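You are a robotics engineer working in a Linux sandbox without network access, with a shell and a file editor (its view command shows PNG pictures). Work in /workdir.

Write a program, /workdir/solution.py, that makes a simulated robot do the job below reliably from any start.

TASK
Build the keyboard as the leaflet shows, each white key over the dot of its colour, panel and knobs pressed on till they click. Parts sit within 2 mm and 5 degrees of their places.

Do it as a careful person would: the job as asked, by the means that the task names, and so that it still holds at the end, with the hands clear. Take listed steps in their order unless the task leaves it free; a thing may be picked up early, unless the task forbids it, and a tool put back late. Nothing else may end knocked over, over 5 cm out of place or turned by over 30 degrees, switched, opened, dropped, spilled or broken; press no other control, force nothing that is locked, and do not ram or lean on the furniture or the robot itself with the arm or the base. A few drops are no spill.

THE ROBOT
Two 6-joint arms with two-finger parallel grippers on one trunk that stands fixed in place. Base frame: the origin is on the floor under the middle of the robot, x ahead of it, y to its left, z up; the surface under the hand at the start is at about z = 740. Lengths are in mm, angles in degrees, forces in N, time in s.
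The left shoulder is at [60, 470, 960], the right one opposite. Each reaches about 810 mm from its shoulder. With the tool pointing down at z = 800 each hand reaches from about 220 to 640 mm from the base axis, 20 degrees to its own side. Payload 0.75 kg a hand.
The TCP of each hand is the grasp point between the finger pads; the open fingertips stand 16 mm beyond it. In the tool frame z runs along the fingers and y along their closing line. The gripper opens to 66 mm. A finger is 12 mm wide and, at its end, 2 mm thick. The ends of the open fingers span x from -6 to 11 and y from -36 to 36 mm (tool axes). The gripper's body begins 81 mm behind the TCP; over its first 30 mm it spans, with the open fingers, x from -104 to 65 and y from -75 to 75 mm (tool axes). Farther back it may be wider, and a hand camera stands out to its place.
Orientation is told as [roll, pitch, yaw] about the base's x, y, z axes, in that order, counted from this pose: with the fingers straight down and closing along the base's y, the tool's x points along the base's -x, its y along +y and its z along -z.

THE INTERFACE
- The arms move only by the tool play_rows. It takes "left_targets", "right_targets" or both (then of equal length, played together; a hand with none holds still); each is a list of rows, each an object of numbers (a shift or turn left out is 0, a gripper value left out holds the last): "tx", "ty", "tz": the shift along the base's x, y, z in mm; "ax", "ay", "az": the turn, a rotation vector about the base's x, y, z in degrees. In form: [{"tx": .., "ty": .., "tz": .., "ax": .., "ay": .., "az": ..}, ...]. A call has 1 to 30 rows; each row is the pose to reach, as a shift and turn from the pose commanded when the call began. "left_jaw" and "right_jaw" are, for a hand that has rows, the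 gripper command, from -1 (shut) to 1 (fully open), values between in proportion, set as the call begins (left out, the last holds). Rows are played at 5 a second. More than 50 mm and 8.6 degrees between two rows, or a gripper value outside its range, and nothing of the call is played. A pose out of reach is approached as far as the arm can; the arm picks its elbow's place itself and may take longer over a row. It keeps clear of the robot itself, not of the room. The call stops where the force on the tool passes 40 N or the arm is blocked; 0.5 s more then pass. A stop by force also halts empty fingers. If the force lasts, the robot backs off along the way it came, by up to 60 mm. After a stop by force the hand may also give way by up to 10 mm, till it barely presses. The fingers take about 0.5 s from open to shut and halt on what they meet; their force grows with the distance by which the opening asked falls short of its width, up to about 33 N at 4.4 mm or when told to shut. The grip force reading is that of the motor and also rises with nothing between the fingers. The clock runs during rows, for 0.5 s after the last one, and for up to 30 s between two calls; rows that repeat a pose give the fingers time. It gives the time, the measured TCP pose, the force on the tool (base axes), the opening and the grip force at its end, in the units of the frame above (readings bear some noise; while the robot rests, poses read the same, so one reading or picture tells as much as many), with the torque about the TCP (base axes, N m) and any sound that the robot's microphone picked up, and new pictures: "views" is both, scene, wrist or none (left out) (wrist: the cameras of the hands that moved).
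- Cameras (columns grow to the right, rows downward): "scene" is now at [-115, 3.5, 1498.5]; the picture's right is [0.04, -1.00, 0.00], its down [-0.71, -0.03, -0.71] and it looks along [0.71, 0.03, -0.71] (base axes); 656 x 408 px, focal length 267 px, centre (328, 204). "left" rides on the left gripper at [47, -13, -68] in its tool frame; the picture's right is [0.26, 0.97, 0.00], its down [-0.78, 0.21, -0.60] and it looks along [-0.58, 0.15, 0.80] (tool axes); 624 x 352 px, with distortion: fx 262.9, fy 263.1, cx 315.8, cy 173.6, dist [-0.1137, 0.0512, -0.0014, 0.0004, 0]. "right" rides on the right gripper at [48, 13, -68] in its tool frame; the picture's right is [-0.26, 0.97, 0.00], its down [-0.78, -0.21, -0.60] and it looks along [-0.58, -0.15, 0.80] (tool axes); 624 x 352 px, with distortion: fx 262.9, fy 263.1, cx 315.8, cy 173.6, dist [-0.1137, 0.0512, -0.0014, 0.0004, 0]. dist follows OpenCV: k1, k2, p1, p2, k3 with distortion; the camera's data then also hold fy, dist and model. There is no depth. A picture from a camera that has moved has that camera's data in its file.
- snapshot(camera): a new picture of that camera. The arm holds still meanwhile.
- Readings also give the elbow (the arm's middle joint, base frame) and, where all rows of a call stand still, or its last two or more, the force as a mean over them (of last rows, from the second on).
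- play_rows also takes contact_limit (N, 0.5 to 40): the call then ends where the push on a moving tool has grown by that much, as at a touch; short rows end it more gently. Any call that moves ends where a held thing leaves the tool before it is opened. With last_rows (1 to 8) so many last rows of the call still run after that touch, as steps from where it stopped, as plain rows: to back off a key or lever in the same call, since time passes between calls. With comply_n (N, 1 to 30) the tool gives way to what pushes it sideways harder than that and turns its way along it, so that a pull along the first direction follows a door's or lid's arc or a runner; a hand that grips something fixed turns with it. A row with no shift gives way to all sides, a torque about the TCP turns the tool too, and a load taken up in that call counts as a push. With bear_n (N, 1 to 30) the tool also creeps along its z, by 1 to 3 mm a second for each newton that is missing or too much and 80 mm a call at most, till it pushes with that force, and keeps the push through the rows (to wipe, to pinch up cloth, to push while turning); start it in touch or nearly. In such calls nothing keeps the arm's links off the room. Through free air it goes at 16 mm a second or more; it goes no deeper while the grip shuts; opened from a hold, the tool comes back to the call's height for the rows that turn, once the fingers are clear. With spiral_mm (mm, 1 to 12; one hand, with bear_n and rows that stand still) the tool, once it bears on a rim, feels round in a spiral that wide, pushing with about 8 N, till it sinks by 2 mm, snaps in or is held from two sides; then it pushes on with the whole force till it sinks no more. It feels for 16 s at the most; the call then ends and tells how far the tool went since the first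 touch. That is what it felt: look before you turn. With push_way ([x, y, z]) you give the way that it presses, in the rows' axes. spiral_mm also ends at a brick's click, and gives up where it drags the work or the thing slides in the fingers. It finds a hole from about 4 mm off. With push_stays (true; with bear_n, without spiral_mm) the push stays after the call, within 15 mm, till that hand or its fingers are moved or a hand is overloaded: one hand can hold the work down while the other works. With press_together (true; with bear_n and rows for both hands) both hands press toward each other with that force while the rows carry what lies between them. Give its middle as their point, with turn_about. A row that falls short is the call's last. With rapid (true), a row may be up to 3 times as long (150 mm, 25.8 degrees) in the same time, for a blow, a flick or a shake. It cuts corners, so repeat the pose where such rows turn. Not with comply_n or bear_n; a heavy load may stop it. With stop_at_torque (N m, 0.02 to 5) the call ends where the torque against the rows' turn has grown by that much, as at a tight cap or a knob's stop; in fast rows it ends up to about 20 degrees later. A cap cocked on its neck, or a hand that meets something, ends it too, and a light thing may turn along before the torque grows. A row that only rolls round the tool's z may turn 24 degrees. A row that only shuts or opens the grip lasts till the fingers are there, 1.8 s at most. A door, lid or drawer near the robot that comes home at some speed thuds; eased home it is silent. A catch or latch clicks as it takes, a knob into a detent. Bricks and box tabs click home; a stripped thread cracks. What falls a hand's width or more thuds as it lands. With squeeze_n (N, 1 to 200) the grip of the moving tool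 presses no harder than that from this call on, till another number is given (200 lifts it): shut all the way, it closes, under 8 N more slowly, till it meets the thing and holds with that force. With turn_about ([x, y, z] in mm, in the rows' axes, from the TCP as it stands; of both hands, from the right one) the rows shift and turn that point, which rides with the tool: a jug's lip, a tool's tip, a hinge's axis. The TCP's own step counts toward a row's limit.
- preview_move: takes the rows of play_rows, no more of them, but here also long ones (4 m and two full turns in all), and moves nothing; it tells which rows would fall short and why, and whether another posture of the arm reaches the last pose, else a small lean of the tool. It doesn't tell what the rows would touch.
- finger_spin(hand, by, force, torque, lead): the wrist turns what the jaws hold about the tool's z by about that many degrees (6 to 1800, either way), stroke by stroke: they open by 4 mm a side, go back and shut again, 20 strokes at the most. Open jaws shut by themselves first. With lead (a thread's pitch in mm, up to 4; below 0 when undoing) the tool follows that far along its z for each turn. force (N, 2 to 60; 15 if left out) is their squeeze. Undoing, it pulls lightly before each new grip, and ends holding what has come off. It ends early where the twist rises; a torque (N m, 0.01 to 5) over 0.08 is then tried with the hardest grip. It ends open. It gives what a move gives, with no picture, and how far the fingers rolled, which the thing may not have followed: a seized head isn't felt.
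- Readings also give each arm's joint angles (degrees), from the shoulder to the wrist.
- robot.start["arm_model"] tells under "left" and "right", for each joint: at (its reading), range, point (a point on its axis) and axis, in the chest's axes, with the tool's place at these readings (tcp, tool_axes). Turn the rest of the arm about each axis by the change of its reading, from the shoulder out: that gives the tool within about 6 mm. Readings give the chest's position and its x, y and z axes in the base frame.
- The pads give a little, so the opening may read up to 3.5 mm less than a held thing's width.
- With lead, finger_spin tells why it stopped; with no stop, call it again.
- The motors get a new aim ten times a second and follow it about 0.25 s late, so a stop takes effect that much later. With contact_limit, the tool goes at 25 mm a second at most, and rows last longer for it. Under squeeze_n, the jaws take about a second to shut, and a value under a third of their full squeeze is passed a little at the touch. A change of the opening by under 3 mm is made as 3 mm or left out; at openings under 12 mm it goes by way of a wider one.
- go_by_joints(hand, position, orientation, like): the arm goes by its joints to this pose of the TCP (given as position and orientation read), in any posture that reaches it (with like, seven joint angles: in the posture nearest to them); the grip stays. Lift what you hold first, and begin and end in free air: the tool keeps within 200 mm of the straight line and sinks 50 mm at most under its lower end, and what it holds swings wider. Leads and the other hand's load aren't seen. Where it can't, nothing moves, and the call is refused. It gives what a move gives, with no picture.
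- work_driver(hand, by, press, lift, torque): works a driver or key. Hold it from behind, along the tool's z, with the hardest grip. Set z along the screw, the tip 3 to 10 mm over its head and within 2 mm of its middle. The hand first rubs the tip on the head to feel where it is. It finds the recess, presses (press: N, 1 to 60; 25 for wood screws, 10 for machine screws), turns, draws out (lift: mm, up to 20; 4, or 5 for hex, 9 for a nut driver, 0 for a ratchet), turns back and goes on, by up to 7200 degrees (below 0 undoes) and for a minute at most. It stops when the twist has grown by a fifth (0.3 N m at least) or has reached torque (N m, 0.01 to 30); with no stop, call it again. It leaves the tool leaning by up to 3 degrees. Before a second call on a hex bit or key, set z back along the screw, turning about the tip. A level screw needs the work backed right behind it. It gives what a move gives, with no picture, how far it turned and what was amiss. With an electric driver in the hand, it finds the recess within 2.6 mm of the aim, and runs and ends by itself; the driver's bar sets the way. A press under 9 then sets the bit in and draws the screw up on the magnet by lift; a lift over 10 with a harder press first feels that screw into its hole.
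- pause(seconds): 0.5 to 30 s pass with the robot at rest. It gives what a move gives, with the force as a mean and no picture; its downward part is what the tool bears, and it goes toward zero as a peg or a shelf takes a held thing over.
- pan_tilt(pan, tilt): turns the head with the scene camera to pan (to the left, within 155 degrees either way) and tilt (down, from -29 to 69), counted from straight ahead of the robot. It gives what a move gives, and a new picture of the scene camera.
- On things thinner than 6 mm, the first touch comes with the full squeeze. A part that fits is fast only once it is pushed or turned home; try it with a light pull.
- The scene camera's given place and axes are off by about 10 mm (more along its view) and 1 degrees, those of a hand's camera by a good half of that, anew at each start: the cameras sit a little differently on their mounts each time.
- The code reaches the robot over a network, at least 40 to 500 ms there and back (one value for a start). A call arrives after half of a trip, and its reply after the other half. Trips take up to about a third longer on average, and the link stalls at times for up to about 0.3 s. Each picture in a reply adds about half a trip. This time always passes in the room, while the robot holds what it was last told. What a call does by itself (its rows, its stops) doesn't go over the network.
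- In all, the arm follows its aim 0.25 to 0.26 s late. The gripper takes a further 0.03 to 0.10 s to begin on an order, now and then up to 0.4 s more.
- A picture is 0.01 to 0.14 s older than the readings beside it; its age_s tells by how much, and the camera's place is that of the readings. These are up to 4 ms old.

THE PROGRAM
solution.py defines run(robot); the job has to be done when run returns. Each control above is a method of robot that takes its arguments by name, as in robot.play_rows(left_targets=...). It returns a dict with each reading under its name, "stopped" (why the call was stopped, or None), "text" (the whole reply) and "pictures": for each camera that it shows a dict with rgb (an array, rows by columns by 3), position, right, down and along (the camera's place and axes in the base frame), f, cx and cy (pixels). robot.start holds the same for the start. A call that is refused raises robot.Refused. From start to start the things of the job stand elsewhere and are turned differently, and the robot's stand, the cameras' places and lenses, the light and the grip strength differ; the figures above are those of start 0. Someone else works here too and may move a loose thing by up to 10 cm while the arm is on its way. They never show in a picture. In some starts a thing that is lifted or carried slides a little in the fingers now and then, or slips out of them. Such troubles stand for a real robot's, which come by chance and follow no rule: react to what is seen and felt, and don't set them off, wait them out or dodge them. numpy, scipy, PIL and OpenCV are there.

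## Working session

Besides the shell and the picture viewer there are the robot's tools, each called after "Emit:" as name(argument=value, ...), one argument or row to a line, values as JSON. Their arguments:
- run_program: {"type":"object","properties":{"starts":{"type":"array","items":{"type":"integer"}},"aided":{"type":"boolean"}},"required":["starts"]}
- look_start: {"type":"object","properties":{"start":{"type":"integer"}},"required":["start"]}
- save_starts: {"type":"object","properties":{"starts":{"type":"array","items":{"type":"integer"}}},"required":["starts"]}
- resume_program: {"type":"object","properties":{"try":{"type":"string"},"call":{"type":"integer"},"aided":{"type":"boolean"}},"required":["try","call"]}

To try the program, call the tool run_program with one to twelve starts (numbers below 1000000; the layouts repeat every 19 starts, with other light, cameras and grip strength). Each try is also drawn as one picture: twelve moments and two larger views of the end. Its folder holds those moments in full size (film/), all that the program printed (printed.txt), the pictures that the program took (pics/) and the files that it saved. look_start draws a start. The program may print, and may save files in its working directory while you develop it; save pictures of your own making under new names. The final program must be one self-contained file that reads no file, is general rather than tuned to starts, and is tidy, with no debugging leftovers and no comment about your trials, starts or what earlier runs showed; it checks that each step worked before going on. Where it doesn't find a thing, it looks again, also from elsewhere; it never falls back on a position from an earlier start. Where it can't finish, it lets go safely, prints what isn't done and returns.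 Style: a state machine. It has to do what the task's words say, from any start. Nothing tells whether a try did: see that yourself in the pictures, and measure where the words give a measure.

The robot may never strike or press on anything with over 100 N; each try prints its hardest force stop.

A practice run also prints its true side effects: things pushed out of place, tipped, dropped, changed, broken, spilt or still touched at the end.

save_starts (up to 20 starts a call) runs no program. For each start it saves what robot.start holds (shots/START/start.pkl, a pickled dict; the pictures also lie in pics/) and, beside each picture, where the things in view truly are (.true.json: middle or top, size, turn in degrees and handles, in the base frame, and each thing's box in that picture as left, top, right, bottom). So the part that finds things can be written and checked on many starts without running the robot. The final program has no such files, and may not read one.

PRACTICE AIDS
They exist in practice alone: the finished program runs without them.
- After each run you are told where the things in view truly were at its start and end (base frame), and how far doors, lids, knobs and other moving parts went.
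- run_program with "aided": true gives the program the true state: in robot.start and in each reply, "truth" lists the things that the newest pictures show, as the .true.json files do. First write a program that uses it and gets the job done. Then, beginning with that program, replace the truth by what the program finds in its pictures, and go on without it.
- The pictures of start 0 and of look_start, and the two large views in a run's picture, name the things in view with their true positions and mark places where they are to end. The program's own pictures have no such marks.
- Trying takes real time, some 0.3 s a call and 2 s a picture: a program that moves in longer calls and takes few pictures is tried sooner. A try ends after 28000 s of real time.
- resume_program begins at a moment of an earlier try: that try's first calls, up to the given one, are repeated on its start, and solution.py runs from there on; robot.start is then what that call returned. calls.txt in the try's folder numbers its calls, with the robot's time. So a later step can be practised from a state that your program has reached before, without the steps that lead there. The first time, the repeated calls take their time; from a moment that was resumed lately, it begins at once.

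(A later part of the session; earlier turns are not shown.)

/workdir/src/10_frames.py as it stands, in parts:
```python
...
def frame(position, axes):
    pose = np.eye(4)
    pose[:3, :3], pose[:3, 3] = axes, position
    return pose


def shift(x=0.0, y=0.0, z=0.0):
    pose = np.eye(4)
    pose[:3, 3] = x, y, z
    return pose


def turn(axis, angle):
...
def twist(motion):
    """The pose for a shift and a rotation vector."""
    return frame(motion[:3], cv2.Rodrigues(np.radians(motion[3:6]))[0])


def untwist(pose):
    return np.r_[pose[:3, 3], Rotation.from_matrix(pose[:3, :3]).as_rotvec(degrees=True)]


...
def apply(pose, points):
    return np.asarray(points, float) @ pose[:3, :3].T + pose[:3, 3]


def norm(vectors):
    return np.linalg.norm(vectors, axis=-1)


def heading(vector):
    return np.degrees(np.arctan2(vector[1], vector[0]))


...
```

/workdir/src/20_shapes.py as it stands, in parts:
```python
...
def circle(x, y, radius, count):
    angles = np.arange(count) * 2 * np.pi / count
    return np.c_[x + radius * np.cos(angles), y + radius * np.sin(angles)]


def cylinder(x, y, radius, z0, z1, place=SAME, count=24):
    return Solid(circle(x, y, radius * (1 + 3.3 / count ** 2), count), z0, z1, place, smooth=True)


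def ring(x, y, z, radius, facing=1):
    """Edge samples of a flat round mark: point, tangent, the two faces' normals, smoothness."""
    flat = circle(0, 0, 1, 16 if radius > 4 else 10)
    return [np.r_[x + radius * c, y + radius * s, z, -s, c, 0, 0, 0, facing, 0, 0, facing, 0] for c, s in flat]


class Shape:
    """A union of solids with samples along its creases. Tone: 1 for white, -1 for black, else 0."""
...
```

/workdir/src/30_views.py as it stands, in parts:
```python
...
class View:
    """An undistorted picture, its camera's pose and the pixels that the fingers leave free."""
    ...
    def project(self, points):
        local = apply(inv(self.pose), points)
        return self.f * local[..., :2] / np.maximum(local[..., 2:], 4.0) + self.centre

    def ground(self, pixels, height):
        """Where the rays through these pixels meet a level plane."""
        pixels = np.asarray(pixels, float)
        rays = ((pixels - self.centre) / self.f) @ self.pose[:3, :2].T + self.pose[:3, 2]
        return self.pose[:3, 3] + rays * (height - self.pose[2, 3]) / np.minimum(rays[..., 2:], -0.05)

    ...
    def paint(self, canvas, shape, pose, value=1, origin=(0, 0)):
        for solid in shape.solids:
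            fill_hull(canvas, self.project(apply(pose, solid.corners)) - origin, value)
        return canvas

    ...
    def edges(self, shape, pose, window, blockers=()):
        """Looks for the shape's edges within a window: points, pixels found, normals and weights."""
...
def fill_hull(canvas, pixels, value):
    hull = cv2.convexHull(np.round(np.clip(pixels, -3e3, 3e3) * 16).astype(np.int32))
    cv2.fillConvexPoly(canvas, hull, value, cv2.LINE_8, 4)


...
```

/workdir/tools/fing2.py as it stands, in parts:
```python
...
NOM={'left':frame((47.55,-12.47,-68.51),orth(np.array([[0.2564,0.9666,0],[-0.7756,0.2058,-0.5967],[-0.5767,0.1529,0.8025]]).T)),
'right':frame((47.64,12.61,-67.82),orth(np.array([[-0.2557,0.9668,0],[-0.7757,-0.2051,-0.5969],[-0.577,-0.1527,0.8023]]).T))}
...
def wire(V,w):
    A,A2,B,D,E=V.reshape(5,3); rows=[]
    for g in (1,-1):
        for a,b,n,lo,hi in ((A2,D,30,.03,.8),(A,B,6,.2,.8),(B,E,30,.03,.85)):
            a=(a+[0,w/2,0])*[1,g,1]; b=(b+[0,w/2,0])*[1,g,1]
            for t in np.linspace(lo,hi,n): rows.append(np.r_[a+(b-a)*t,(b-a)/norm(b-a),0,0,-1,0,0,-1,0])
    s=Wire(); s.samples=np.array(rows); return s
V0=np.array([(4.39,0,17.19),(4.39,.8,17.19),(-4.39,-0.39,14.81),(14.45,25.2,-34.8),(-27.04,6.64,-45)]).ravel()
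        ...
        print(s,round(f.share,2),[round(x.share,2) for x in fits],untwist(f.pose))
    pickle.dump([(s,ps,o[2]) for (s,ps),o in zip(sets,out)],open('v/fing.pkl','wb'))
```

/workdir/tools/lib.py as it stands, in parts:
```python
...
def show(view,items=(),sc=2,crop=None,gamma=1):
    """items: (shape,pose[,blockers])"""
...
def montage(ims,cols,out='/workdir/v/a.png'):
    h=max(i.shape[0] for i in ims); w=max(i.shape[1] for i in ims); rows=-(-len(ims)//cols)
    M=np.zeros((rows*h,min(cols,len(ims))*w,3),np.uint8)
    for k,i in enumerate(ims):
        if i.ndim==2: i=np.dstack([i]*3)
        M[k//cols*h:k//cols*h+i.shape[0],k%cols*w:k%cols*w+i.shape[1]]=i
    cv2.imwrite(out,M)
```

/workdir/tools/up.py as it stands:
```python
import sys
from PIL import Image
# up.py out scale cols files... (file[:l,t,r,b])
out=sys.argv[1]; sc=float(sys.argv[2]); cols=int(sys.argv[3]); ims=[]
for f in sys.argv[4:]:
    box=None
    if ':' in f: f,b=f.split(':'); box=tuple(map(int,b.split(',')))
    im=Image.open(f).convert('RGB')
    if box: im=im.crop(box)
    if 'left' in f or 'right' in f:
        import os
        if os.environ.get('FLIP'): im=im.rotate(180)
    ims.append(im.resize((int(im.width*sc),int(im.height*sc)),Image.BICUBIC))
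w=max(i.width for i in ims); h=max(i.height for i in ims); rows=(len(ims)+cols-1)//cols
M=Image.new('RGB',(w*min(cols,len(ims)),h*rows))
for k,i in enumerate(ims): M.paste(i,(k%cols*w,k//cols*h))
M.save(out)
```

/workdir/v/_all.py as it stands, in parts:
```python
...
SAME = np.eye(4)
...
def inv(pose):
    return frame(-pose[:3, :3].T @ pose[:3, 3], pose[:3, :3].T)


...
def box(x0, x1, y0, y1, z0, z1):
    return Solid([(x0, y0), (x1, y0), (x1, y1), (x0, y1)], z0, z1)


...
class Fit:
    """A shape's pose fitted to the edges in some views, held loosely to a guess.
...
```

```bash
cd /workdir && cat > tools/fing3.py <<'E'
from fing2 import *
from scipy.sparse import lil_matrix
sets=pickle.load(open('v/fing.pkl','rb')); del sets[9]
V=V0.copy(); poses=[s[2] for s in sets]; views=[[(View(p,NOM[s]),w) for p,w in ps] for s,ps,_ in sets]
def pts(V,w):
    A,A2,B,D,E=V.reshape(5,3); out=[]
    for g in (1,-1):
        for a,b,n,lo,hi in ((A2,D,30,.03,.8),(A,B,6,.2,.8),(B,E,30,.03,.85)):
            out.append((a+(b-a)*np.linspace(lo,hi,n)[:,None]+[0,w/2,0])*[1,g,1])
    return np.concatenate(out)
for win in (3,2,2):
    obs=[]
    for k,vs in enumerate(views):
        for v,w in vs:
            sh=wire(V,w); p,uv,n,wt=v.edges(sh,poses[k],win)
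            idx=np.array([np.argmin(norm(sh.samples[:,:3]-x)) for x in p]); obs.append((k,v,w,idx,uv,n,np.sqrt(wt[:,0])*(2 if len(vs)>1 else 1)))
    def res(x):
        W=V+x[:15]; P=[p@twist(x[15+6*k:21+6*k]) for k,p in enumerate(poses)]
        r=[((v.project(apply(P[k],pts(W,w)[idx]))-uv)*n).sum(1)*wt for k,v,w,idx,uv,n,wt in obs]
        A,A2,B,D,E=W.reshape(5,3)
        pr=[untwist(NOM[s[0]])*0+untwist(inv(NOM[s[0]])@inv(p)@NOM[s[0]])/[4,4,6,.6,.6,.6]*.3 for s,p in zip(sets,P)]
        return np.r_[np.concatenate(r),np.ravel(pr),D[2]-V0[11],E[2]-V0[14],(A2-A)[[0,2]]*3,x[:15]*.02]
    s=least_squares(res,np.zeros(15+6*len(sets)),loss='cauchy',f_scale=.5,max_nfev=25)
    V=V+s.x[:15]; poses=[p@twist(s.x[15+6*k:21+6*k]) for k,p in enumerate(poses)]
    print(V.reshape(5,3).round(2).tolist(),np.median(np.abs(s.fun)))
E=np.array([untwist(inv(NOM[s[0]])@inv(p)@NOM[s[0]]) for s,p in zip(sets,poses)]); print(E.mean(0),E.std(0)); print(E[:2]); print([untwist(p) for p in poses[:2]])
ims=[]
for k in (0,1):
    for v,w in views[k][::3]: ims.append(show(v,[(wire(V,w),poses[k])],sc=1.4,gamma=.6,crop=(0,90,664,376)))
montage(ims,2)
o=0
for k,v,w,idx,uv,n,wt in obs[:8]:
    r=s.fun[o:o+len(idx)]; o+=len(idx); print(k,w,[round(float(np.median(r[(idx>=a)&(idx<b)]))/2,2) if ((idx>=a)&(idx<b)).any() else None for a,b in zip([0,15,30,36,51,66,81,96,102,117],[15,30,36,51,66,81,96,102,117,132])])
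E
python3 tools/fing3.py
```

```text
[[13.41, 0.1, 17.01], [13.42, 11.77, -5.89], [-0.54, -0.13, 15.66], [19.27, 24.23, -34.72], [-22.86, 6.15, -45.02]] 0.10719590510328736
[[8.8, -0.05, 16.9], [8.8, 2.27, 16.9], [-0.89, -0.14, 17.07], [19.24, 24.59, -34.86], [-23.66, 6.22, -44.98]] 0.09785657510856616
[[9.14, -0.07, 16.22], [9.13, 2.07, 16.22], [-0.57, -0.14, 16.11], [19.36, 24.15, -34.77], [-22.97, 6.12, -45.0]] 0.09414563053074682
[ 0.06  0.04 -0.07 -0.03  0.17 -0.08] [3.18 2.97 6.91 0.36 0.6  0.45]
[[ 2.79  0.39 -0.61  0.34 -0.38 -0.  ]
 [ 3.13 -2.38  5.02  0.76  0.46  0.32]]
[array([-1.03, -2.03,  0.44, -0.39, -0.25, -0.23]), array([ 1.22, -3.56, -6.12,  0.74, -0.59,  0.02])]
0 65.9 [-0.0, 0.04, -0.0, 0.03, -0.01, -0.09, 0.09, 0.12, 0.03, 0.16]
0 50.9 [-0.01, 0.04, -0.04, 0.03, 0.02, 0.01, -0.02, 0.01, -0.02, 0.03]
0 35.9 [-0.07, -0.04, 0.0, 0.06, 0.05, -0.09, -0.04, -0.06, -0.1, -0.08]
0 22.0 [-0.24, -0.06, -0.06, -0.0, 0.0, 0.03, -0.08, 0.06, -0.01, 0.03]
1 65.9 [0.11, -0.02, -0.06, 0.0, -0.1, -0.09, -0.18, -0.02, 0.02, 0.11]
1 50.9 [0.18, 0.02, 0.12, 0.07, -0.01, -0.02, -0.01, -0.03, -0.03, -0.02]
1 35.9 [0.03, 0.12, 0.02, 0.06, 0.04, 0.03, 0.02, -0.09, -0.08, -0.07]
1 22.0 [-0.17, -0.04, -0.04, -0.06, -0.03, 0.15, 0.14, 0.12, 0.06, -0.02]
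```

View /workdir/v/a.png

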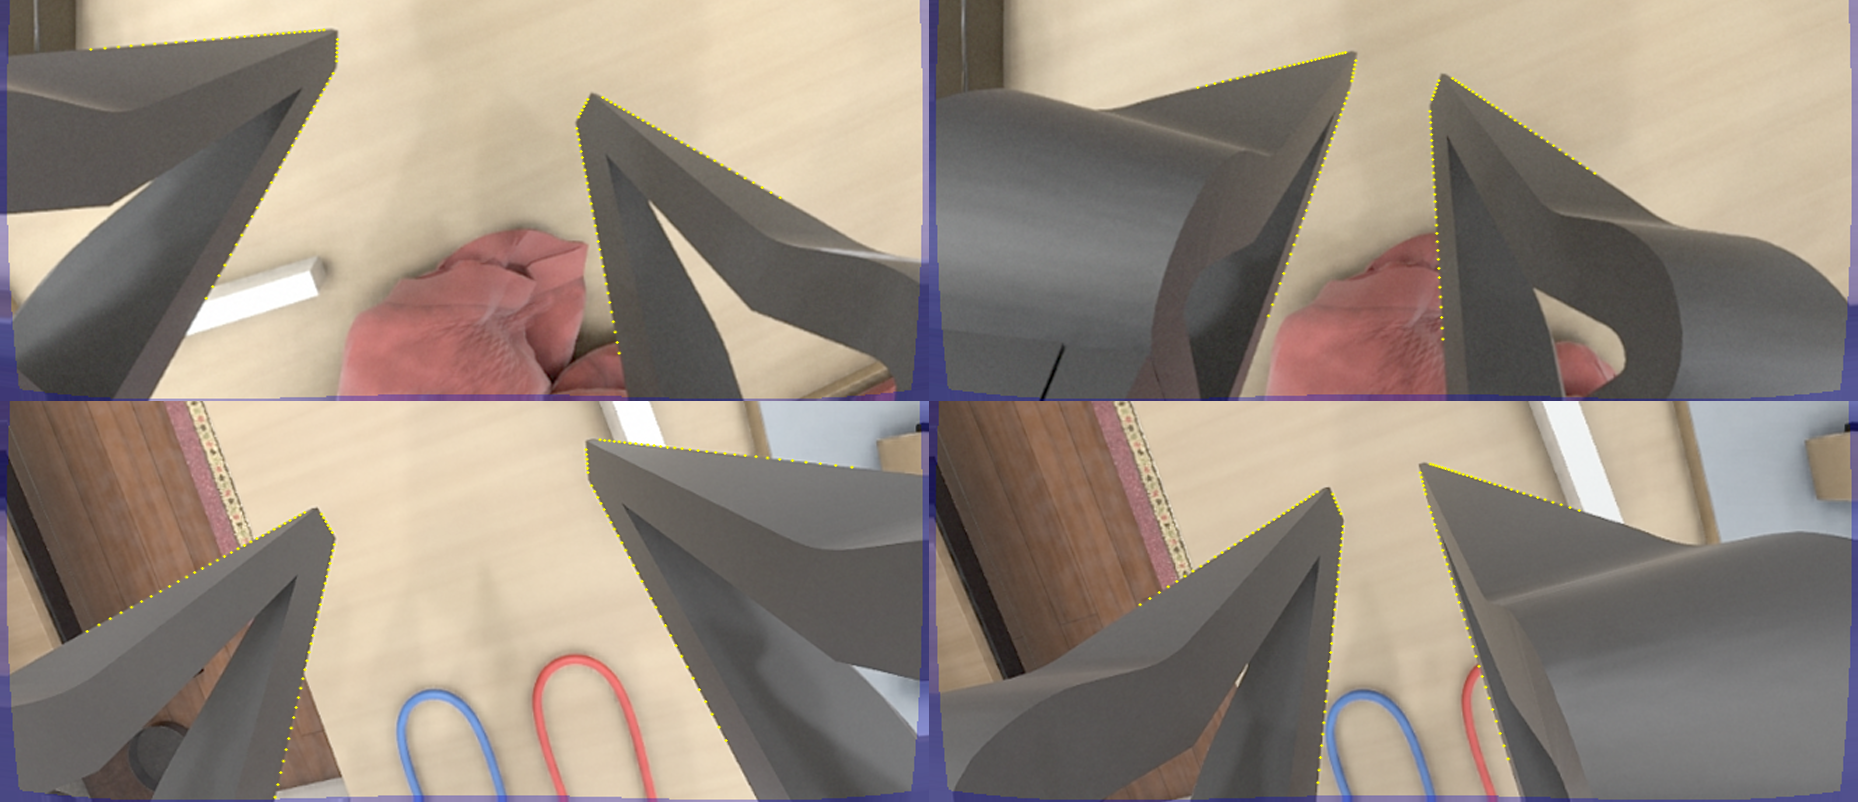

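```bash
cd /workdir && cat > tools/fing4.py <<'E'
from fing2 import *
from scipy.optimize import minimize
L=pickle.load(open('runs/009_start0/log.pkl','rb'))
P={'left':twist(np.array([-1.03,-2.03,0.44,-0.39,-0.25,-0.23])),'right':twist(np.array([1.22,-3.56,-6.12,0.74,-0.59,0.02]))}
vs=[(View(r['pictures'][s],inv(P[s])@NOM[s]),r[s+'_width'],s) for s in P for r in L[:6]]
def hulls(x):
    wedge=np.array([(9.1,0,16.2),(9.1,2.1,16.2),(-.6,0,16.1),(-.6,2.1,16.1),(19.4,24.2,-34.8),(x[5],x[6],-34.8),(-30.3,8.2,-65),(-30.3,x[7],-65)])
    c=circle(x[0],x[1],x[2],16)
    kn=np.r_[np.c_[c[:,0],np.full(16,x[3]),c[:,1]],np.c_[c[:,0],np.full(16,x[4]),c[:,1]],[(-20,8,-55),(-20,x[4],-55),(x[0],x[3],-78),(x[0],x[4],-78)]]
    return wedge,kn
def mask(v,w,x):
    m=np.zeros(v.free.shape,np.uint8)
    for g in (1,-1):
        for h in hulls(x): fill_hull(m,v.project((h+[0,w/2,0])*[1,g,1]),1)
    return m
dk=[]
for v,w,s in vs:
    c=v.rgb; d=(c.max(2)<105)&(c[...,0]-c[...,2]<9); d[:110]=0
    if s=='right': d[:,:150]&=False if w>40 else True; d[:170,:200]=0
    dk.append(cv2.morphologyEx(d.astype(np.uint8),cv2.MORPH_OPEN,np.ones((5,5),np.uint8))*v.free)
def cost(x): return sum(float(((d>0)&(mask(v,w,x)==0)).sum()*4+((d==0)&(mask(v,w,x)>0)&(v.free>0)).sum()) for (v,w,s),d in zip(vs,dk) if s=='left' or w<30)
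x=np.array([14,-50,12,7,27,20,6,25.])
for k in range(2):
    s=minimize(cost,x,method='Nelder-Mead',options=dict(initial_simplex=np.r_[[x],x+np.eye(8)*3],maxfev=400)); x=s.x; print(x,s.fun)
ims=[]
for k in (0,2,3,4,5,6,8,9,10):
    v,w,s=vs[k]; v.free=1-mask(v,w,x); ims.append(show(v,sc=.9,gamma=.6,crop=(0,90,664,376)))
montage(ims,3)
E
python3 tools/fing4.py
```

```text
[ 15.6  -50.81  12.72   6.73  25.67  21.36   5.66  25.39] 255090.0
[ 15.7  -50.72  12.56   6.9   25.78  22.37   6.62  25.14] 254889.0
```

View /workdir/v/a.png

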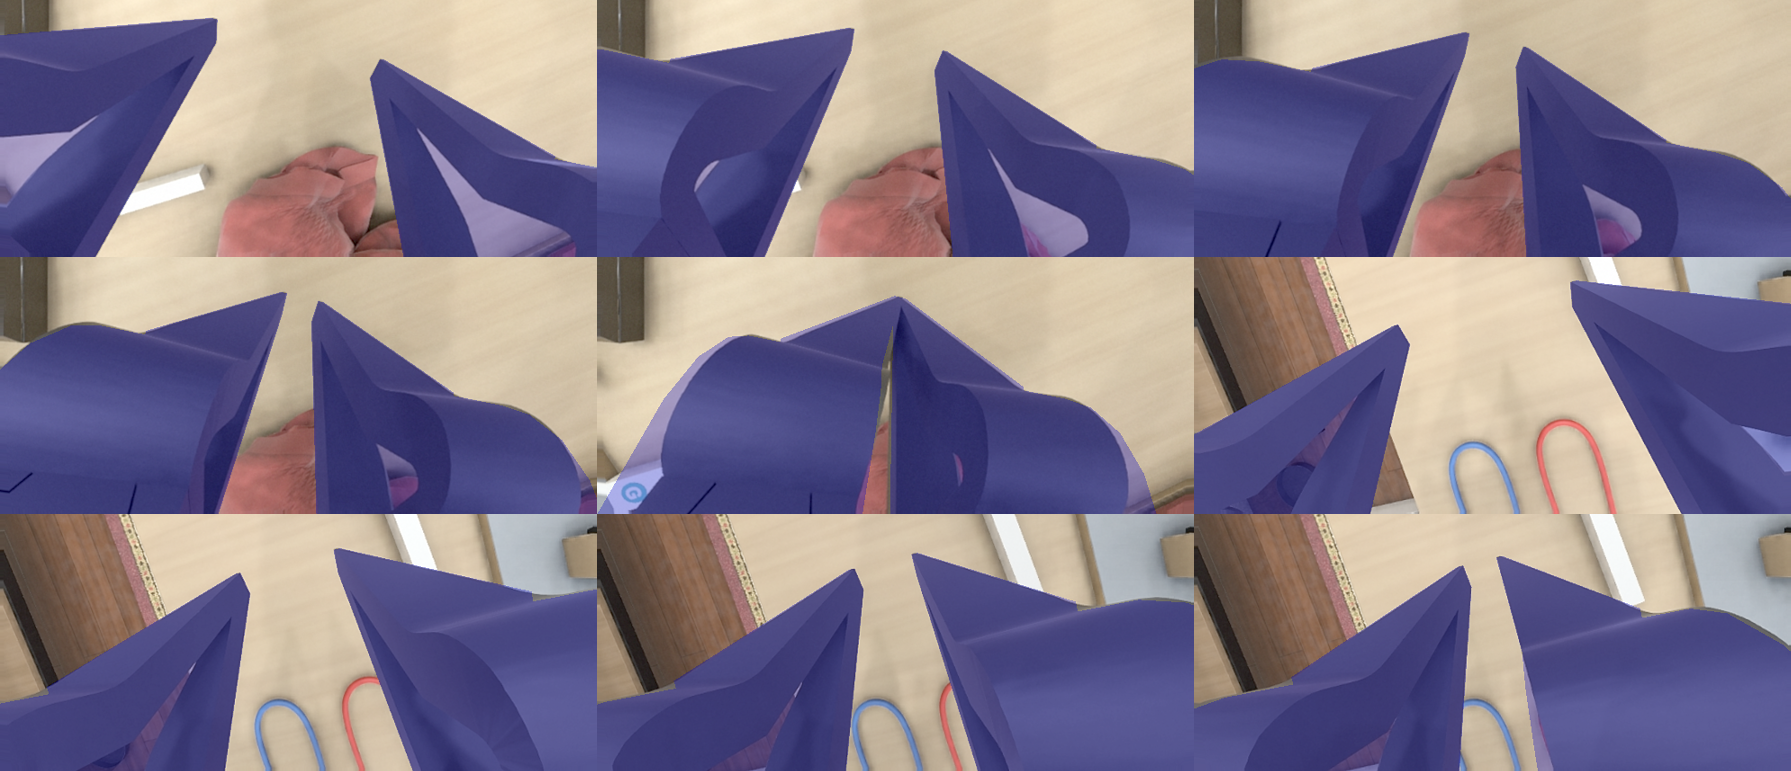

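```bash
cd /workdir && cat > src/25_parts.py <<'E'
# ---------------------------------------------------------------- the kit
# The case's frame lies on its floor in the middle of the row of dots, x to the back, y to the left.
# Each part's frame has the same axes when the part is in its place.

TABLE_Z = 740.0
MAT_Z = 749.0
RAIL_Z = 9.6
PIN_Z = 21.9
DECK_Z = 27.1
FRONT_PINS = [(3.5 - i) * 23.5 for i in range(8)]
REAR_PINS = [86.95, 58.75, 30.55, 16.79, -10.07, -36.93, -63.79, -82.25]
BLACK_PINS = [72.85, 44.65, 3.36, -23.5, -50.36]
SHAFTS = [60.0, 0.0, -60.0]

CASE_WALLS = [box(-20.5, -15.7, -102.7, 148.8, 0, 11.4), box(-15.7, 148.7, -102.7, -95.8, 0, 27.1),
              box(-15.7, 84.1, 143.5, 148.8, 0, 15.0), box(-15.7, 84.1, 95.7, 101.7, 0, 23.3),
              box(84.1, 148.7, 95.7, 148.8, 0, 27.1), box(113.4, 148.7, -95.8, 95.7, 0, DECK_Z)]
CASE_BASE = box(-20.5, 148.7, -102.7, 148.8, -10.5, 0)
CASE = Shape([CASE_BASE] + CASE_WALLS
             + [box(x - 3.9, x + 3.9, -93.9, 93.9, 0, RAIL_Z) for x in (20, 44, 102)]
             + [box(x0, x1, y - 2.5, y + 2.5, 0, 28.5) for x0, x1 in ((21.5, 28.2), (39.2, 45.9)) for y in (111.3, 133.3)]
             + [cylinder(128, y, radius, DECK_Z, top, count=12) for y in SHAFTS for radius, top in ((4.5, 35), (3, 47.3))],
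             [ring(0, y, 0, 7.4) for y in FRONT_PINS], step=4.0)
CASE_LAYERS = [(Shape([CASE_BASE]), -1), (Shape(CASE_WALLS), 1)]


def white_key(offset, tail):
    return Shape([box(-34, 12, -11, 11, 0, 16), box(12, 91, offset - tail / 2, offset + tail / 2, 0, 16)], tone=1)


WHITE_KEYS = [white_key(rear - front, 22 if rear == front else 12.6) for front, rear in zip(FRONT_PINS, REAR_PINS)]
BLACK_KEY = Shape([box(-9, 67, -6, 6, 0, 16), box(-9, 45, -5.5, 5.5, 16, 27)], tone=-1)
STRIP = Shape([box(-7, 7, -92, 92, 0, 6)], [ring(0, y, 6, 2.5) for y in (-86, 86)])
PANEL = Shape([box(-37, 18, -94, 94, 0, 8)], [ring(0, y, 8, 5) for y in SHAFTS])
KNOB = Shape([cylinder(0, 0, 9, 0, 16)], tone=-1)
WHEEL = Shape([cylinder(0, 0, 20, -7, 7, turn('x', 90), 32)], tone=-1)


E
cat > src/40_arm.py <<'E'
# ---------------------------------------------------------------- the arms

UPPER_ARM, FOREARM, WRIST_TO_TCP = (60.0, 300.0), 300.0, 199.7
JOINT_LOW = np.array([-150.0, -60.0, 28.0, -160.0, 12.0, -166.0])
JOINT_HIGH = np.array([150.0, 66.0, 165.0, 160.0, 120.0, 166.0])
HALF_SLACK = np.array([0.15, 1.0, 0.5, 0.1, 0.28, 0.22])
DOWN = turn('y', 180)
OPEN = 66.0

MOUNTS = {side: frame((47.6, 12.55 * s, -68.15), Rotation.from_matrix(
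    [[-0.256 * s, -0.7757, -0.5769], [0.9667, -0.2055 * s, -0.1528 * s], [0, -0.5968, 0.8024]]).as_matrix())
    for side, s in (('left', -1), ('right', 1))}

# One finger in the tool's frame, y counted from its inner face: its straight edges, and two hulls.
FINGER_EDGES = [((8.8, 2.73, 14.69), (17.31, 19.73, -24.57), 30), ((7.2, -0.08, 16.2), (1.4, -0.13, 16.13), 6),
                ((-1.24, 0.05, 14.28), (-19.61, 5.18, -35.83), 30)]
FINGER_HULLS = [np.array([(9.1, 0, 16.2), (9.1, 2.1, 16.2), (-0.6, 0, 16.1), (-0.6, 2.1, 16.1), (19.4, 24.2, -34.8),
                          (22.4, 6.6, -34.8), (-30.3, 8.2, -65), (-30.3, 25, -65)]),
                np.array([(x, y, z) for y in (6.9, 26.2) for x, z in
                          [*circle(15.7, -50.7, 13.2, 16), (-20, -55), (15.7, -78), (18.5, -33)]])]


def both_fingers(points, width):
    points = points + (0, width / 2, 0)
    return points, points * (1, -1, 1)


class FingerOutline:
    """The fingers' straight edges at one opening, in the form that `Fit` takes."""
    solids, tone = (), 0

    def __init__(self, width):
        self.samples = np.array([np.r_[point, (line[1] - line[0]) / norm(line[1] - line[0]), 0, 0, -1, 0, 0, -1, 0]
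                                 for edge in FINGER_EDGES
                                 for line in both_fingers(np.linspace(*edge), width) for point in line])


def hand_axes(yaw, lean):
    """Fingers down, turned by yaw; a lean brings the camera on top."""
    return turn('z', yaw) @ turn('y', lean) @ DOWN


class Blocked(Exception):
    """A move was stopped or could not be made."""


class Arm:
    """One arm with its calibration, driven in joint space with the joints' slack made up for."""

    def __init__(self, robot, side):
        self.robot, self.side = robot, side
        self.sign = -1 if side == 'left' else 1
        self.shoulder = np.array([60.0, -470.0 * self.sign, 960.0])
        self.offsets, self.seat, self.mount = np.zeros(6), SAME, MOUNTS[side]
        self.lag = {1: HALF_SLACK.copy(), -1: -HALF_SLACK}
        self.way = np.ones(6, int)
        self.load = None
        self.read(robot.start)
        self.aim = self.forward(self.joints + self.sag(self.joints))

    def forward(self, q):
        s = self.sign
        return (shift(*self.shoulder) @ turn('z', s * q[0]) @ turn('y', q[1]) @ shift(UPPER_ARM[0], 0, UPPER_ARM[1])
                @ turn('y', q[2]) @ shift(z=FOREARM) @ turn('z', s * q[3]) @ turn('y', q[4]) @ turn('z', s * q[5])
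                @ shift(z=WRIST_TO_TCP))

    def inverse(self, pose):
        wrist = pose[:3, 3] - pose[:3, 2] * WRIST_TO_TCP - self.shoulder
        upper, crook = np.hypot(*UPPER_ARM), np.arctan2(*UPPER_ARM)
        bend = np.arccos(np.clip((wrist @ wrist - upper ** 2 - FOREARM ** 2) / (2 * upper * FOREARM), -1, 1))
        lift = (np.arctan2(np.hypot(wrist[0], wrist[1]), wrist[2])
                - np.arctan2(FOREARM * np.sin(bend), upper + FOREARM * np.cos(bend)))
        rest = (turn('z', heading(wrist)) @ turn('y', np.degrees(lift + bend))).T @ pose
        return np.degrees([self.sign * np.arctan2(wrist[1], wrist[0]), lift - crook, bend + crook,
                           self.sign * np.arctan2(rest[1, 2], rest[0, 2]), np.arccos(np.clip(rest[2, 2], -1, 1)),
                           self.sign * np.arctan2(rest[2, 1], -rest[2, 0])])

    def sag(self, q):
        """What gravity asks of the command beyond the joints' angles."""
        return np.array([0, -0.55 * np.sin(np.radians(q[1] + 11)) * 1.6 - 0.55, -0.45, 0, 0, 0])

    def read(self, reply):
        self.reply = reply
        axes = Rotation.from_euler('xyz', reply[self.side + '_orientation'], degrees=True).as_matrix()
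        self.reading = frame(reply[self.side + '_position'], axes @ DOWN[:3, :3])
        self.joints = self.inverse(self.reading)
        self.width = reply[self.side + '_width']

    def tool_at(self, q):
        return self.forward(q + self.offsets) @ self.seat

    @property
    def tool(self):
        return self.tool_at(self.joints)

    def solve(self, tool):
        return self.inverse(tool @ inv(self.seat)) - self.offsets

    def reaches(self, tool):
        q = self.solve(tool)
        return bool((q > JOINT_LOW).all() and (q < JOINT_HIGH).all())

    def view(self):
        """The hand camera's picture of the last reply, or a new one."""
        if self.side not in self.reply.get('pictures', ()):
            self.read(self.robot.snapshot(camera=self.side))
        view = View(self.reply['pictures'][self.side], self.tool @ self.mount)
        view.joints, view.width = self.joints, self.width
        fingers = np.zeros_like(view.free)
        for hull in FINGER_HULLS:
            for points in both_fingers(hull, self.width):
                fill_hull(fingers, view.project(apply(self.tool, points)), 1)
        view.free[cv2.dilate(fingers, np.ones((9, 9), np.uint8)) > 0] = 0
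        return view

    def play(self, aims, width=None, **options):
        """Plays commanded poses as rows, with more rows between those that lie far apart."""
        rows, last = [], self.aim
        for aim in aims:
            step = untwist(inv(last) @ aim)
            count = int(max(norm(step[:3]) / 48, norm(step[3:]) / 8.3)) + 1
            rows += [last @ twist(step * (k + 1) / count) for k in range(count)]
            last = aim
        if width is not None:
            options[self.side + '_jaw'] = float(np.clip(width / OPEN * 2 - 1, -1, 1))
        views = options.pop('views', 'none')
        while rows:
            chunk, rows = rows[:30], rows[30:]
            moves = [np.r_[row[:3, 3] - self.aim[:3, 3], untwist(row @ inv(self.aim))[3:]] for row in chunk]
            options[self.side + '_targets'] = [dict(zip(('tx', 'ty', 'tz', 'ax', 'ay', 'az'), move.tolist())) for move in moves]
            self.read(self.robot.play_rows(views='none' if rows else views, **options))
            self.aim = chunk[-1]
            if self.reply['stopped'] or 'out of reach' in self.reply['text']:
                self.aim = self.forward(self.joints + self.sag(self.joints))
                raise Blocked(self.reply['stopped'] or 'out of reach')

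    def follow(self, path, rest=1, learn=True, **options):
        """Leads the joints through these angles, taking up each joint's slack where it turns round."""
        before, old_way = self.joints, self.way
        last, way, aims = before, old_way, []
        for q in path:
            new_way = np.where(np.abs(q - last) > 0.015, np.sign(q - last), way).astype(int)
            lag = np.where(new_way > 0, self.lag[1], self.lag[-1])
            if not aims and (new_way != way).any():
                aims.append(self.forward(last + self.sag(last) + lag - 0.1 * new_way * (new_way != way)))
            aims.append(self.forward(q + self.sag(q) + lag))
            last, way = np.where(np.abs(q - last) > 0.015, q, last), new_way
        self.way = way
        self.play(aims + aims[-1:] * rest, **options)
        if learn:
            miss = path[-1] - self.joints
            miss *= np.where(np.abs(miss) < 0.1, 0.6, 1.0)
            slack_only = (way != old_way) & (np.abs(path[-1] - before).max() < 2.5)
            for side in (1, -1):
                self.lag[side] += miss * ((way == side) | ~slack_only)
            middle = (self.lag[1] + self.lag[-1]) / 2
            half = np.clip((self.lag[1] - self.lag[-1]) / 2, 0.4 * HALF_SLACK, 1.6 * HALF_SLACK)
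            self.lag = {1: middle + half, -1: middle - half}

    def line(self, tool, step=12.0, **options):
        """Moves the tool straight to a pose."""
        start = self.tool
        motion = untwist(inv(start) @ tool)
        count = int(max(norm(motion[:3]) / step, norm(motion[3:]) * 5 / step)) + 1
        self.follow([self.solve(start @ twist(motion * (k + 1) / count)) for k in range(count)], **options)

    def error(self, tool):
        miss = untwist(inv(self.tool) @ tool)
        return norm(np.r_[miss[:3], miss[3:] * 0.8])

    def settle(self, tool, tolerance, tries=4):
        for _ in range(tries):
            if self.error(tool) < tolerance:
                break
            self.line(tool, 6.0)

    def swing(self, tool, **options):
        """Moves by the joints to a pose."""
        start, goal = self.joints, self.solve(tool)
        poses = [self.tool_at(start + (goal - start) * t) for t in np.linspace(0, 1, 9)]
        steps = np.array([untwist(inv(a) @ b) for a, b in zip(poses, poses[1:])])
        count = int(8 * max(norm(steps[:, :3]).max() / 42, norm(steps[:, 3:]).max() / 7.5)) + 1
        shares = np.r_[0.4, np.arange(1, count + 1) + 0.2, count + 0.8, count + 1] / (count + 1)
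        self.follow([start + (goal - start) * t for t in shares], **options)

    def grip(self, width, rows=2, **options):
        self.play([self.aim] * rows, width=width, **options)

    def looking(self, target, distance, axes):
        """The tool's pose that shows a point in the clear part of the picture."""
        ray = (axes @ self.mount)[:3, :3] @ (0, -0.2, 0.98)
        return shift(*(np.asarray(target) - distance * ray - apply(axes, self.mount[:3, 3]))) @ axes


E
cat > src/50_calibration.py <<'E'
# ---------------------------------------------------------------- calibration

def match(view, evidence, layers, poses, reach):
    """Slides each pose's painted outline over a map of evidence: (score, moved pose), the best first."""
    results = []
    for pose in poses:
        shape = layers[0][0]
        pixels = view.project(apply(pose, shape.corners))
        low, high = np.floor(pixels.min(0)).astype(int) - 12 * (len(layers) > 1), np.ceil(pixels.max(0)).astype(int) + 1
        if (high - low).max() > 900:
            continue
        stamp = np.zeros((high - low)[::-1], np.float32)
        for layer, value in layers:
            view.paint(stamp, layer, pose, value, low)
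        window = cv2.warpAffine(evidence, np.float32([[1, 0, reach - low[0]], [0, 1, reach - low[1]]]),
                                tuple(int(n) for n in high - low + 2 * reach), flags=cv2.INTER_NEAREST)
        _, score, _, place = cv2.minMaxLoc(cv2.matchTemplate(window, stamp, cv2.TM_CCORR))
        middle = apply(pose, shape.middle)
        moved = view.ground(view.project(middle) + np.array(place) - reach, middle[2])
        results.append((score, shift(*(moved - middle)) @ pose))
    return sorted(results, key=lambda result: -result[0])


def redness(view):
    red, green, blue = cv2.split(view.rgb)
    return (np.clip((red - 1.75 * np.maximum(green, blue) - 5) / 10, -1, 1) * view.free).astype(np.float32)


def spot_case(view):
    """The case's rough pose in a picture of the whole table, or None."""
    evidence = redness(view)
    _, _, stats, centres = cv2.connectedComponentsWithStats(cv2.dilate(np.uint8(evidence > 0), np.ones((5, 5))))
    found = []
    for centre in centres[1:][stats[1:, 4] > 150]:
        x, y, _ = view.ground(centre, MAT_Z + 25)
        if 200 < x < 800 and abs(y) < 600:
            poses = [shift(x, y, MAT_Z + 10.5) @ turn('z', yaw) @ shift(-64, -23) for yaw in range(-40, 41, 5)]
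            for reach in (30, 5):
                best = match(view, evidence, CASE_LAYERS, poses, reach)[0]
                poses = [best[1] @ shift(64, 23) @ turn('z', yaw) @ shift(-64, -23) for yaw in range(-6, 7)]
            found.append(best)
    score, pose = max(found, key=lambda result: result[0], default=(0, None))
    return pose if score > 500 * (view.f / 270) ** 2 else None


def fit_case_from_afar(view, guess):
    """Fits the case in a picture of a camera whose pose is known only roughly."""
    evidence = redness(view)
    for reach, yaws in ((90, range(-12, 13, 3)), (10, range(-3, 4))):
        poses = [guess @ shift(64, 23, z) @ turn('z', yaw) @ shift(-64, -23) for yaw in yaws for z in (-14, 0, 14)]
        guess = match(view, evidence, CASE_LAYERS, poses, reach)[0][1]
    random, best = np.random.default_rng(0), None
    for attempt in range(14):
        start = guess @ shift(64, 23) @ twist(random.normal(size=6) * (3, 3, 5, 2.5, 2.5, 1) * bool(attempt)) @ shift(-64, -23)
        fit = Fit([(view, CASE, ())], guess, (15, 15, 15, 5, 5, 5), (10, 7, 5, 3, 2, 2), start)
        best = fit if best is None or fit.count > best.count else best
        if best.share > 0.5 and attempt > 2:
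            break
    return best


def fit_mount(arm, views):
    """Finds where the camera sits from the fingers' outlines. Tells whether it did."""
    for view in views:
        view.pose, view.free = MOUNTS[arm.side], view.inside
    sights = [(view, FingerOutline(view.width), ()) for view in views]
    random, best = np.random.default_rng(0), None
    for attempt in range(60):
        start = twist(random.normal(size=6) * (5, 4, 6, 0.3, 0.3, 0.3) * bool(attempt))
        fit = Fit(sights, SAME, (5, 5, 7, 1, 1, 1), (30, 20, 10, 5, 3, 2, 2), start)
        best = fit if best is None or fit.count > best.count else best
        if best.share > 0.7 and attempt > 5:
            break
    arm.mount = inv(best.pose) @ MOUNTS[arm.side]
    return best.share > 0.5


class Calibration:
    """Finds the case's pose and the errors of the joints' readings from the hand cameras' sights of the case."""
    SPREAD = np.r_[30, 30, 1.0, 0.1, 0.1, 3, np.tile(np.r_[[2.5] * 6, 0.8, 0.5, 0.8, 0.3, 0.3, 0.3], 2)]

    def __init__(self, arms, case):
        self.arms, self.guess, self.case = arms, case, case
        self.values, self.sights = np.zeros(30), []

    def add(self, arm, view, fit):
        floor = np.diag(np.array([0.3, 0.3, 0.3, 0.07, 0.07, 0.07]) ** 2)
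        spread = 2 * np.linalg.inv(fit.information + 1e-4 * np.eye(6)) + floor
        self.sights.append((arm, view.joints, inv(view.pose) @ fit.pose, np.linalg.inv(np.linalg.cholesky(spread))))

    def misfit(self, values):
        self.case = self.guess @ twist(values[:6])
        for arm, own in zip(self.arms, values[6:].reshape(2, 12)):
            arm.offsets, arm.seat = own[:6], twist(own[6:])
        errors = [weight @ untwist(inv(arm.tool_at(q) @ arm.mount @ seen) @ self.case) for arm, q, seen, weight in self.sights]
        return np.r_[np.ravel(errors), values / self.SPREAD]

    def solve(self):
        self.values = least_squares(self.misfit, self.values, loss='soft_l1', f_scale=2, max_nfev=25).x
        return self.misfit(self.values)[:6 * len(self.sights)].reshape(-1, 6)


E
cat > tools/t.py <<'E'
from lib import *
ims=[]
for k in range(19):
    d=pickle.load(open(f'shots/{k}/start.pkl','rb')); p=d['pictures']['scene']
    v=View(p,frame(p['position'],np.c_[p['right'],p['down'],p['along']]))
    t=time.time(); c=spot_case(v)
    pan=[t for c_ in ('scene','left','right') for t in json.load(open(f'shots/{k}/pics/000_{c_}.true.json'))['things'] if t['name']=='control panel'][0]['centre']
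    print(k,None if c is None else (c[:2,3]-pan[:2]-[-184,-273],round(heading(c[:3,0]),1)),round(time.time()-t,2))
L=pickle.load(open('runs/006_start0/log.pkl','rb'))
class R: start=L[0]
arms=[Arm(R,s) for s in ('left','right')]
arms[1].mount=inv(twist(np.array([1.22,-3.56,-6.12,0.74,-0.59,0.02])))@MOUNTS['right']
cal=Calibration(arms,shift(400,-125,759.5)); a=arms[1]
for k in (0,3,6,9,12,15,18,21):
    a.read(L[k]); v=a.view(); t=time.time(); f=fit_case_from_afar(v,cal.case); t1=time.time()-t
    cal.add(a,v,f); e=cal.solve(); print(k,round(f.share,2),round(f.count),untwist(inv(cal.case)@f.pose),round(t1,2),round(time.time()-t,2),np.abs(e).max())
    ims.append(show(v,[(CASE,f.pose)],sc=1.4))
print(cal.values[:6],cal.values[18:],cal.case[:3,3])
montage(ims[::2],2)
E
python3 tools/t.py
```

```text
0 (array([ 1.91, 19.25]), np.float64(1.0)) 0.09
1 (array([-21.99,   4.45]), np.float64(2.0)) 0.18
2 (array([10.99, -2.28]), np.float64(-1.0)) 0.18
3 (array([-334.43,  253.34]), np.float64(1.0)) 0.12
4 (array([ 6.7 , -2.49]), np.float64(1.0)) 0.13
5 (array([-346.62,  190.44]), np.float64(-3.0)) 0.21
6 (array([  8.27, -16.64]), np.float64(0.0)) 0.09
7 (array([ 9.71, 22.22]), np.float64(-1.0)) 0.15
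8 (array([  0.65, -25.75]), np.float64(0.0)) 0.09
9 (array([-356.83,  195.76]), np.float64(0.0)) 0.21
10 (array([-2.92, -7.7 ]), np.float64(-4.0)) 0.19
11 (array([9.44, 9.78]), np.float64(0.0)) 0.28
12 (array([-0.79, 19.65]), np.float64(0.0)) 0.22
13 (array([-320.51,  206.6 ]), np.float64(0.0)) 0.16
14 (array([11.54, 20.25]), np.float64(1.0)) 0.11
15 (array([ 1.82, 10.07]), np.float64(0.0)) 0.14
16 (array([14.19,  8.7 ]), np.float64(-1.0)) 0.12
17 (array([-3.2 , -3.02]), np.float64(-1.0)) 0.14
18 (array([11.76,  4.87]), np.float64(1.0)) 0.08
0 0.89 751 [ 2.65  0.53  0.03 -1.12 -1.33  2.68] 0.38 0.44 0.021194066009615393
3 0.8 687 [ 5.46 -4.44  0.41 -0.39  0.15  1.29] 0.45 0.55 0.9038846774297824
6 0.83 444 [ 2.06 -0.08 -0.55 -0.16 -0.18 -0.01] 0.61 0.7 0.9618486501439527
9 0.86 572 [-0.03 -0.79  0.26 -0.09  0.    0.04] 0.44 0.51 0.8809270863702717
12 0.84 513 [-0.72 -0.57 -0.    0.02  0.13  0.05] 0.43 0.5 0.8508754377485446
15 0.85 351 [-0.11  0.48  0.32 -0.14  0.11 -0.09] 0.47 0.57 1.0607439861887524
18 0.81 632 [ 0.2  -0.07  0.04 -0.   -0.14  0.03] 0.43 0.52 1.0264265726874882
21 0.85 736 [-0.11  0.11 -0.12  0.   -0.09 -0.08] 0.45 0.56 1.132992772007206
[-10.81  -5.3   -0.02  -0.06  -0.02   0.15] [-0.33 -0.09 -0.02  1.83  0.17  3.   -0.94  0.25 -0.4  -0.06 -0.1   0.04] [ 389.19 -130.3   759.48]
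```

```bash
cd /workdir && python3 tools/up.py v/a.png 0.9 3 shots/3/pics/000_scene.png shots/5/pics/000_scene.png shots/9/pics/000_scene.png shots/13/pics/000_scene.png shots/14/pics/000_scene.png shots/17/pics/000_scene.png
```

```text
(no output)
```

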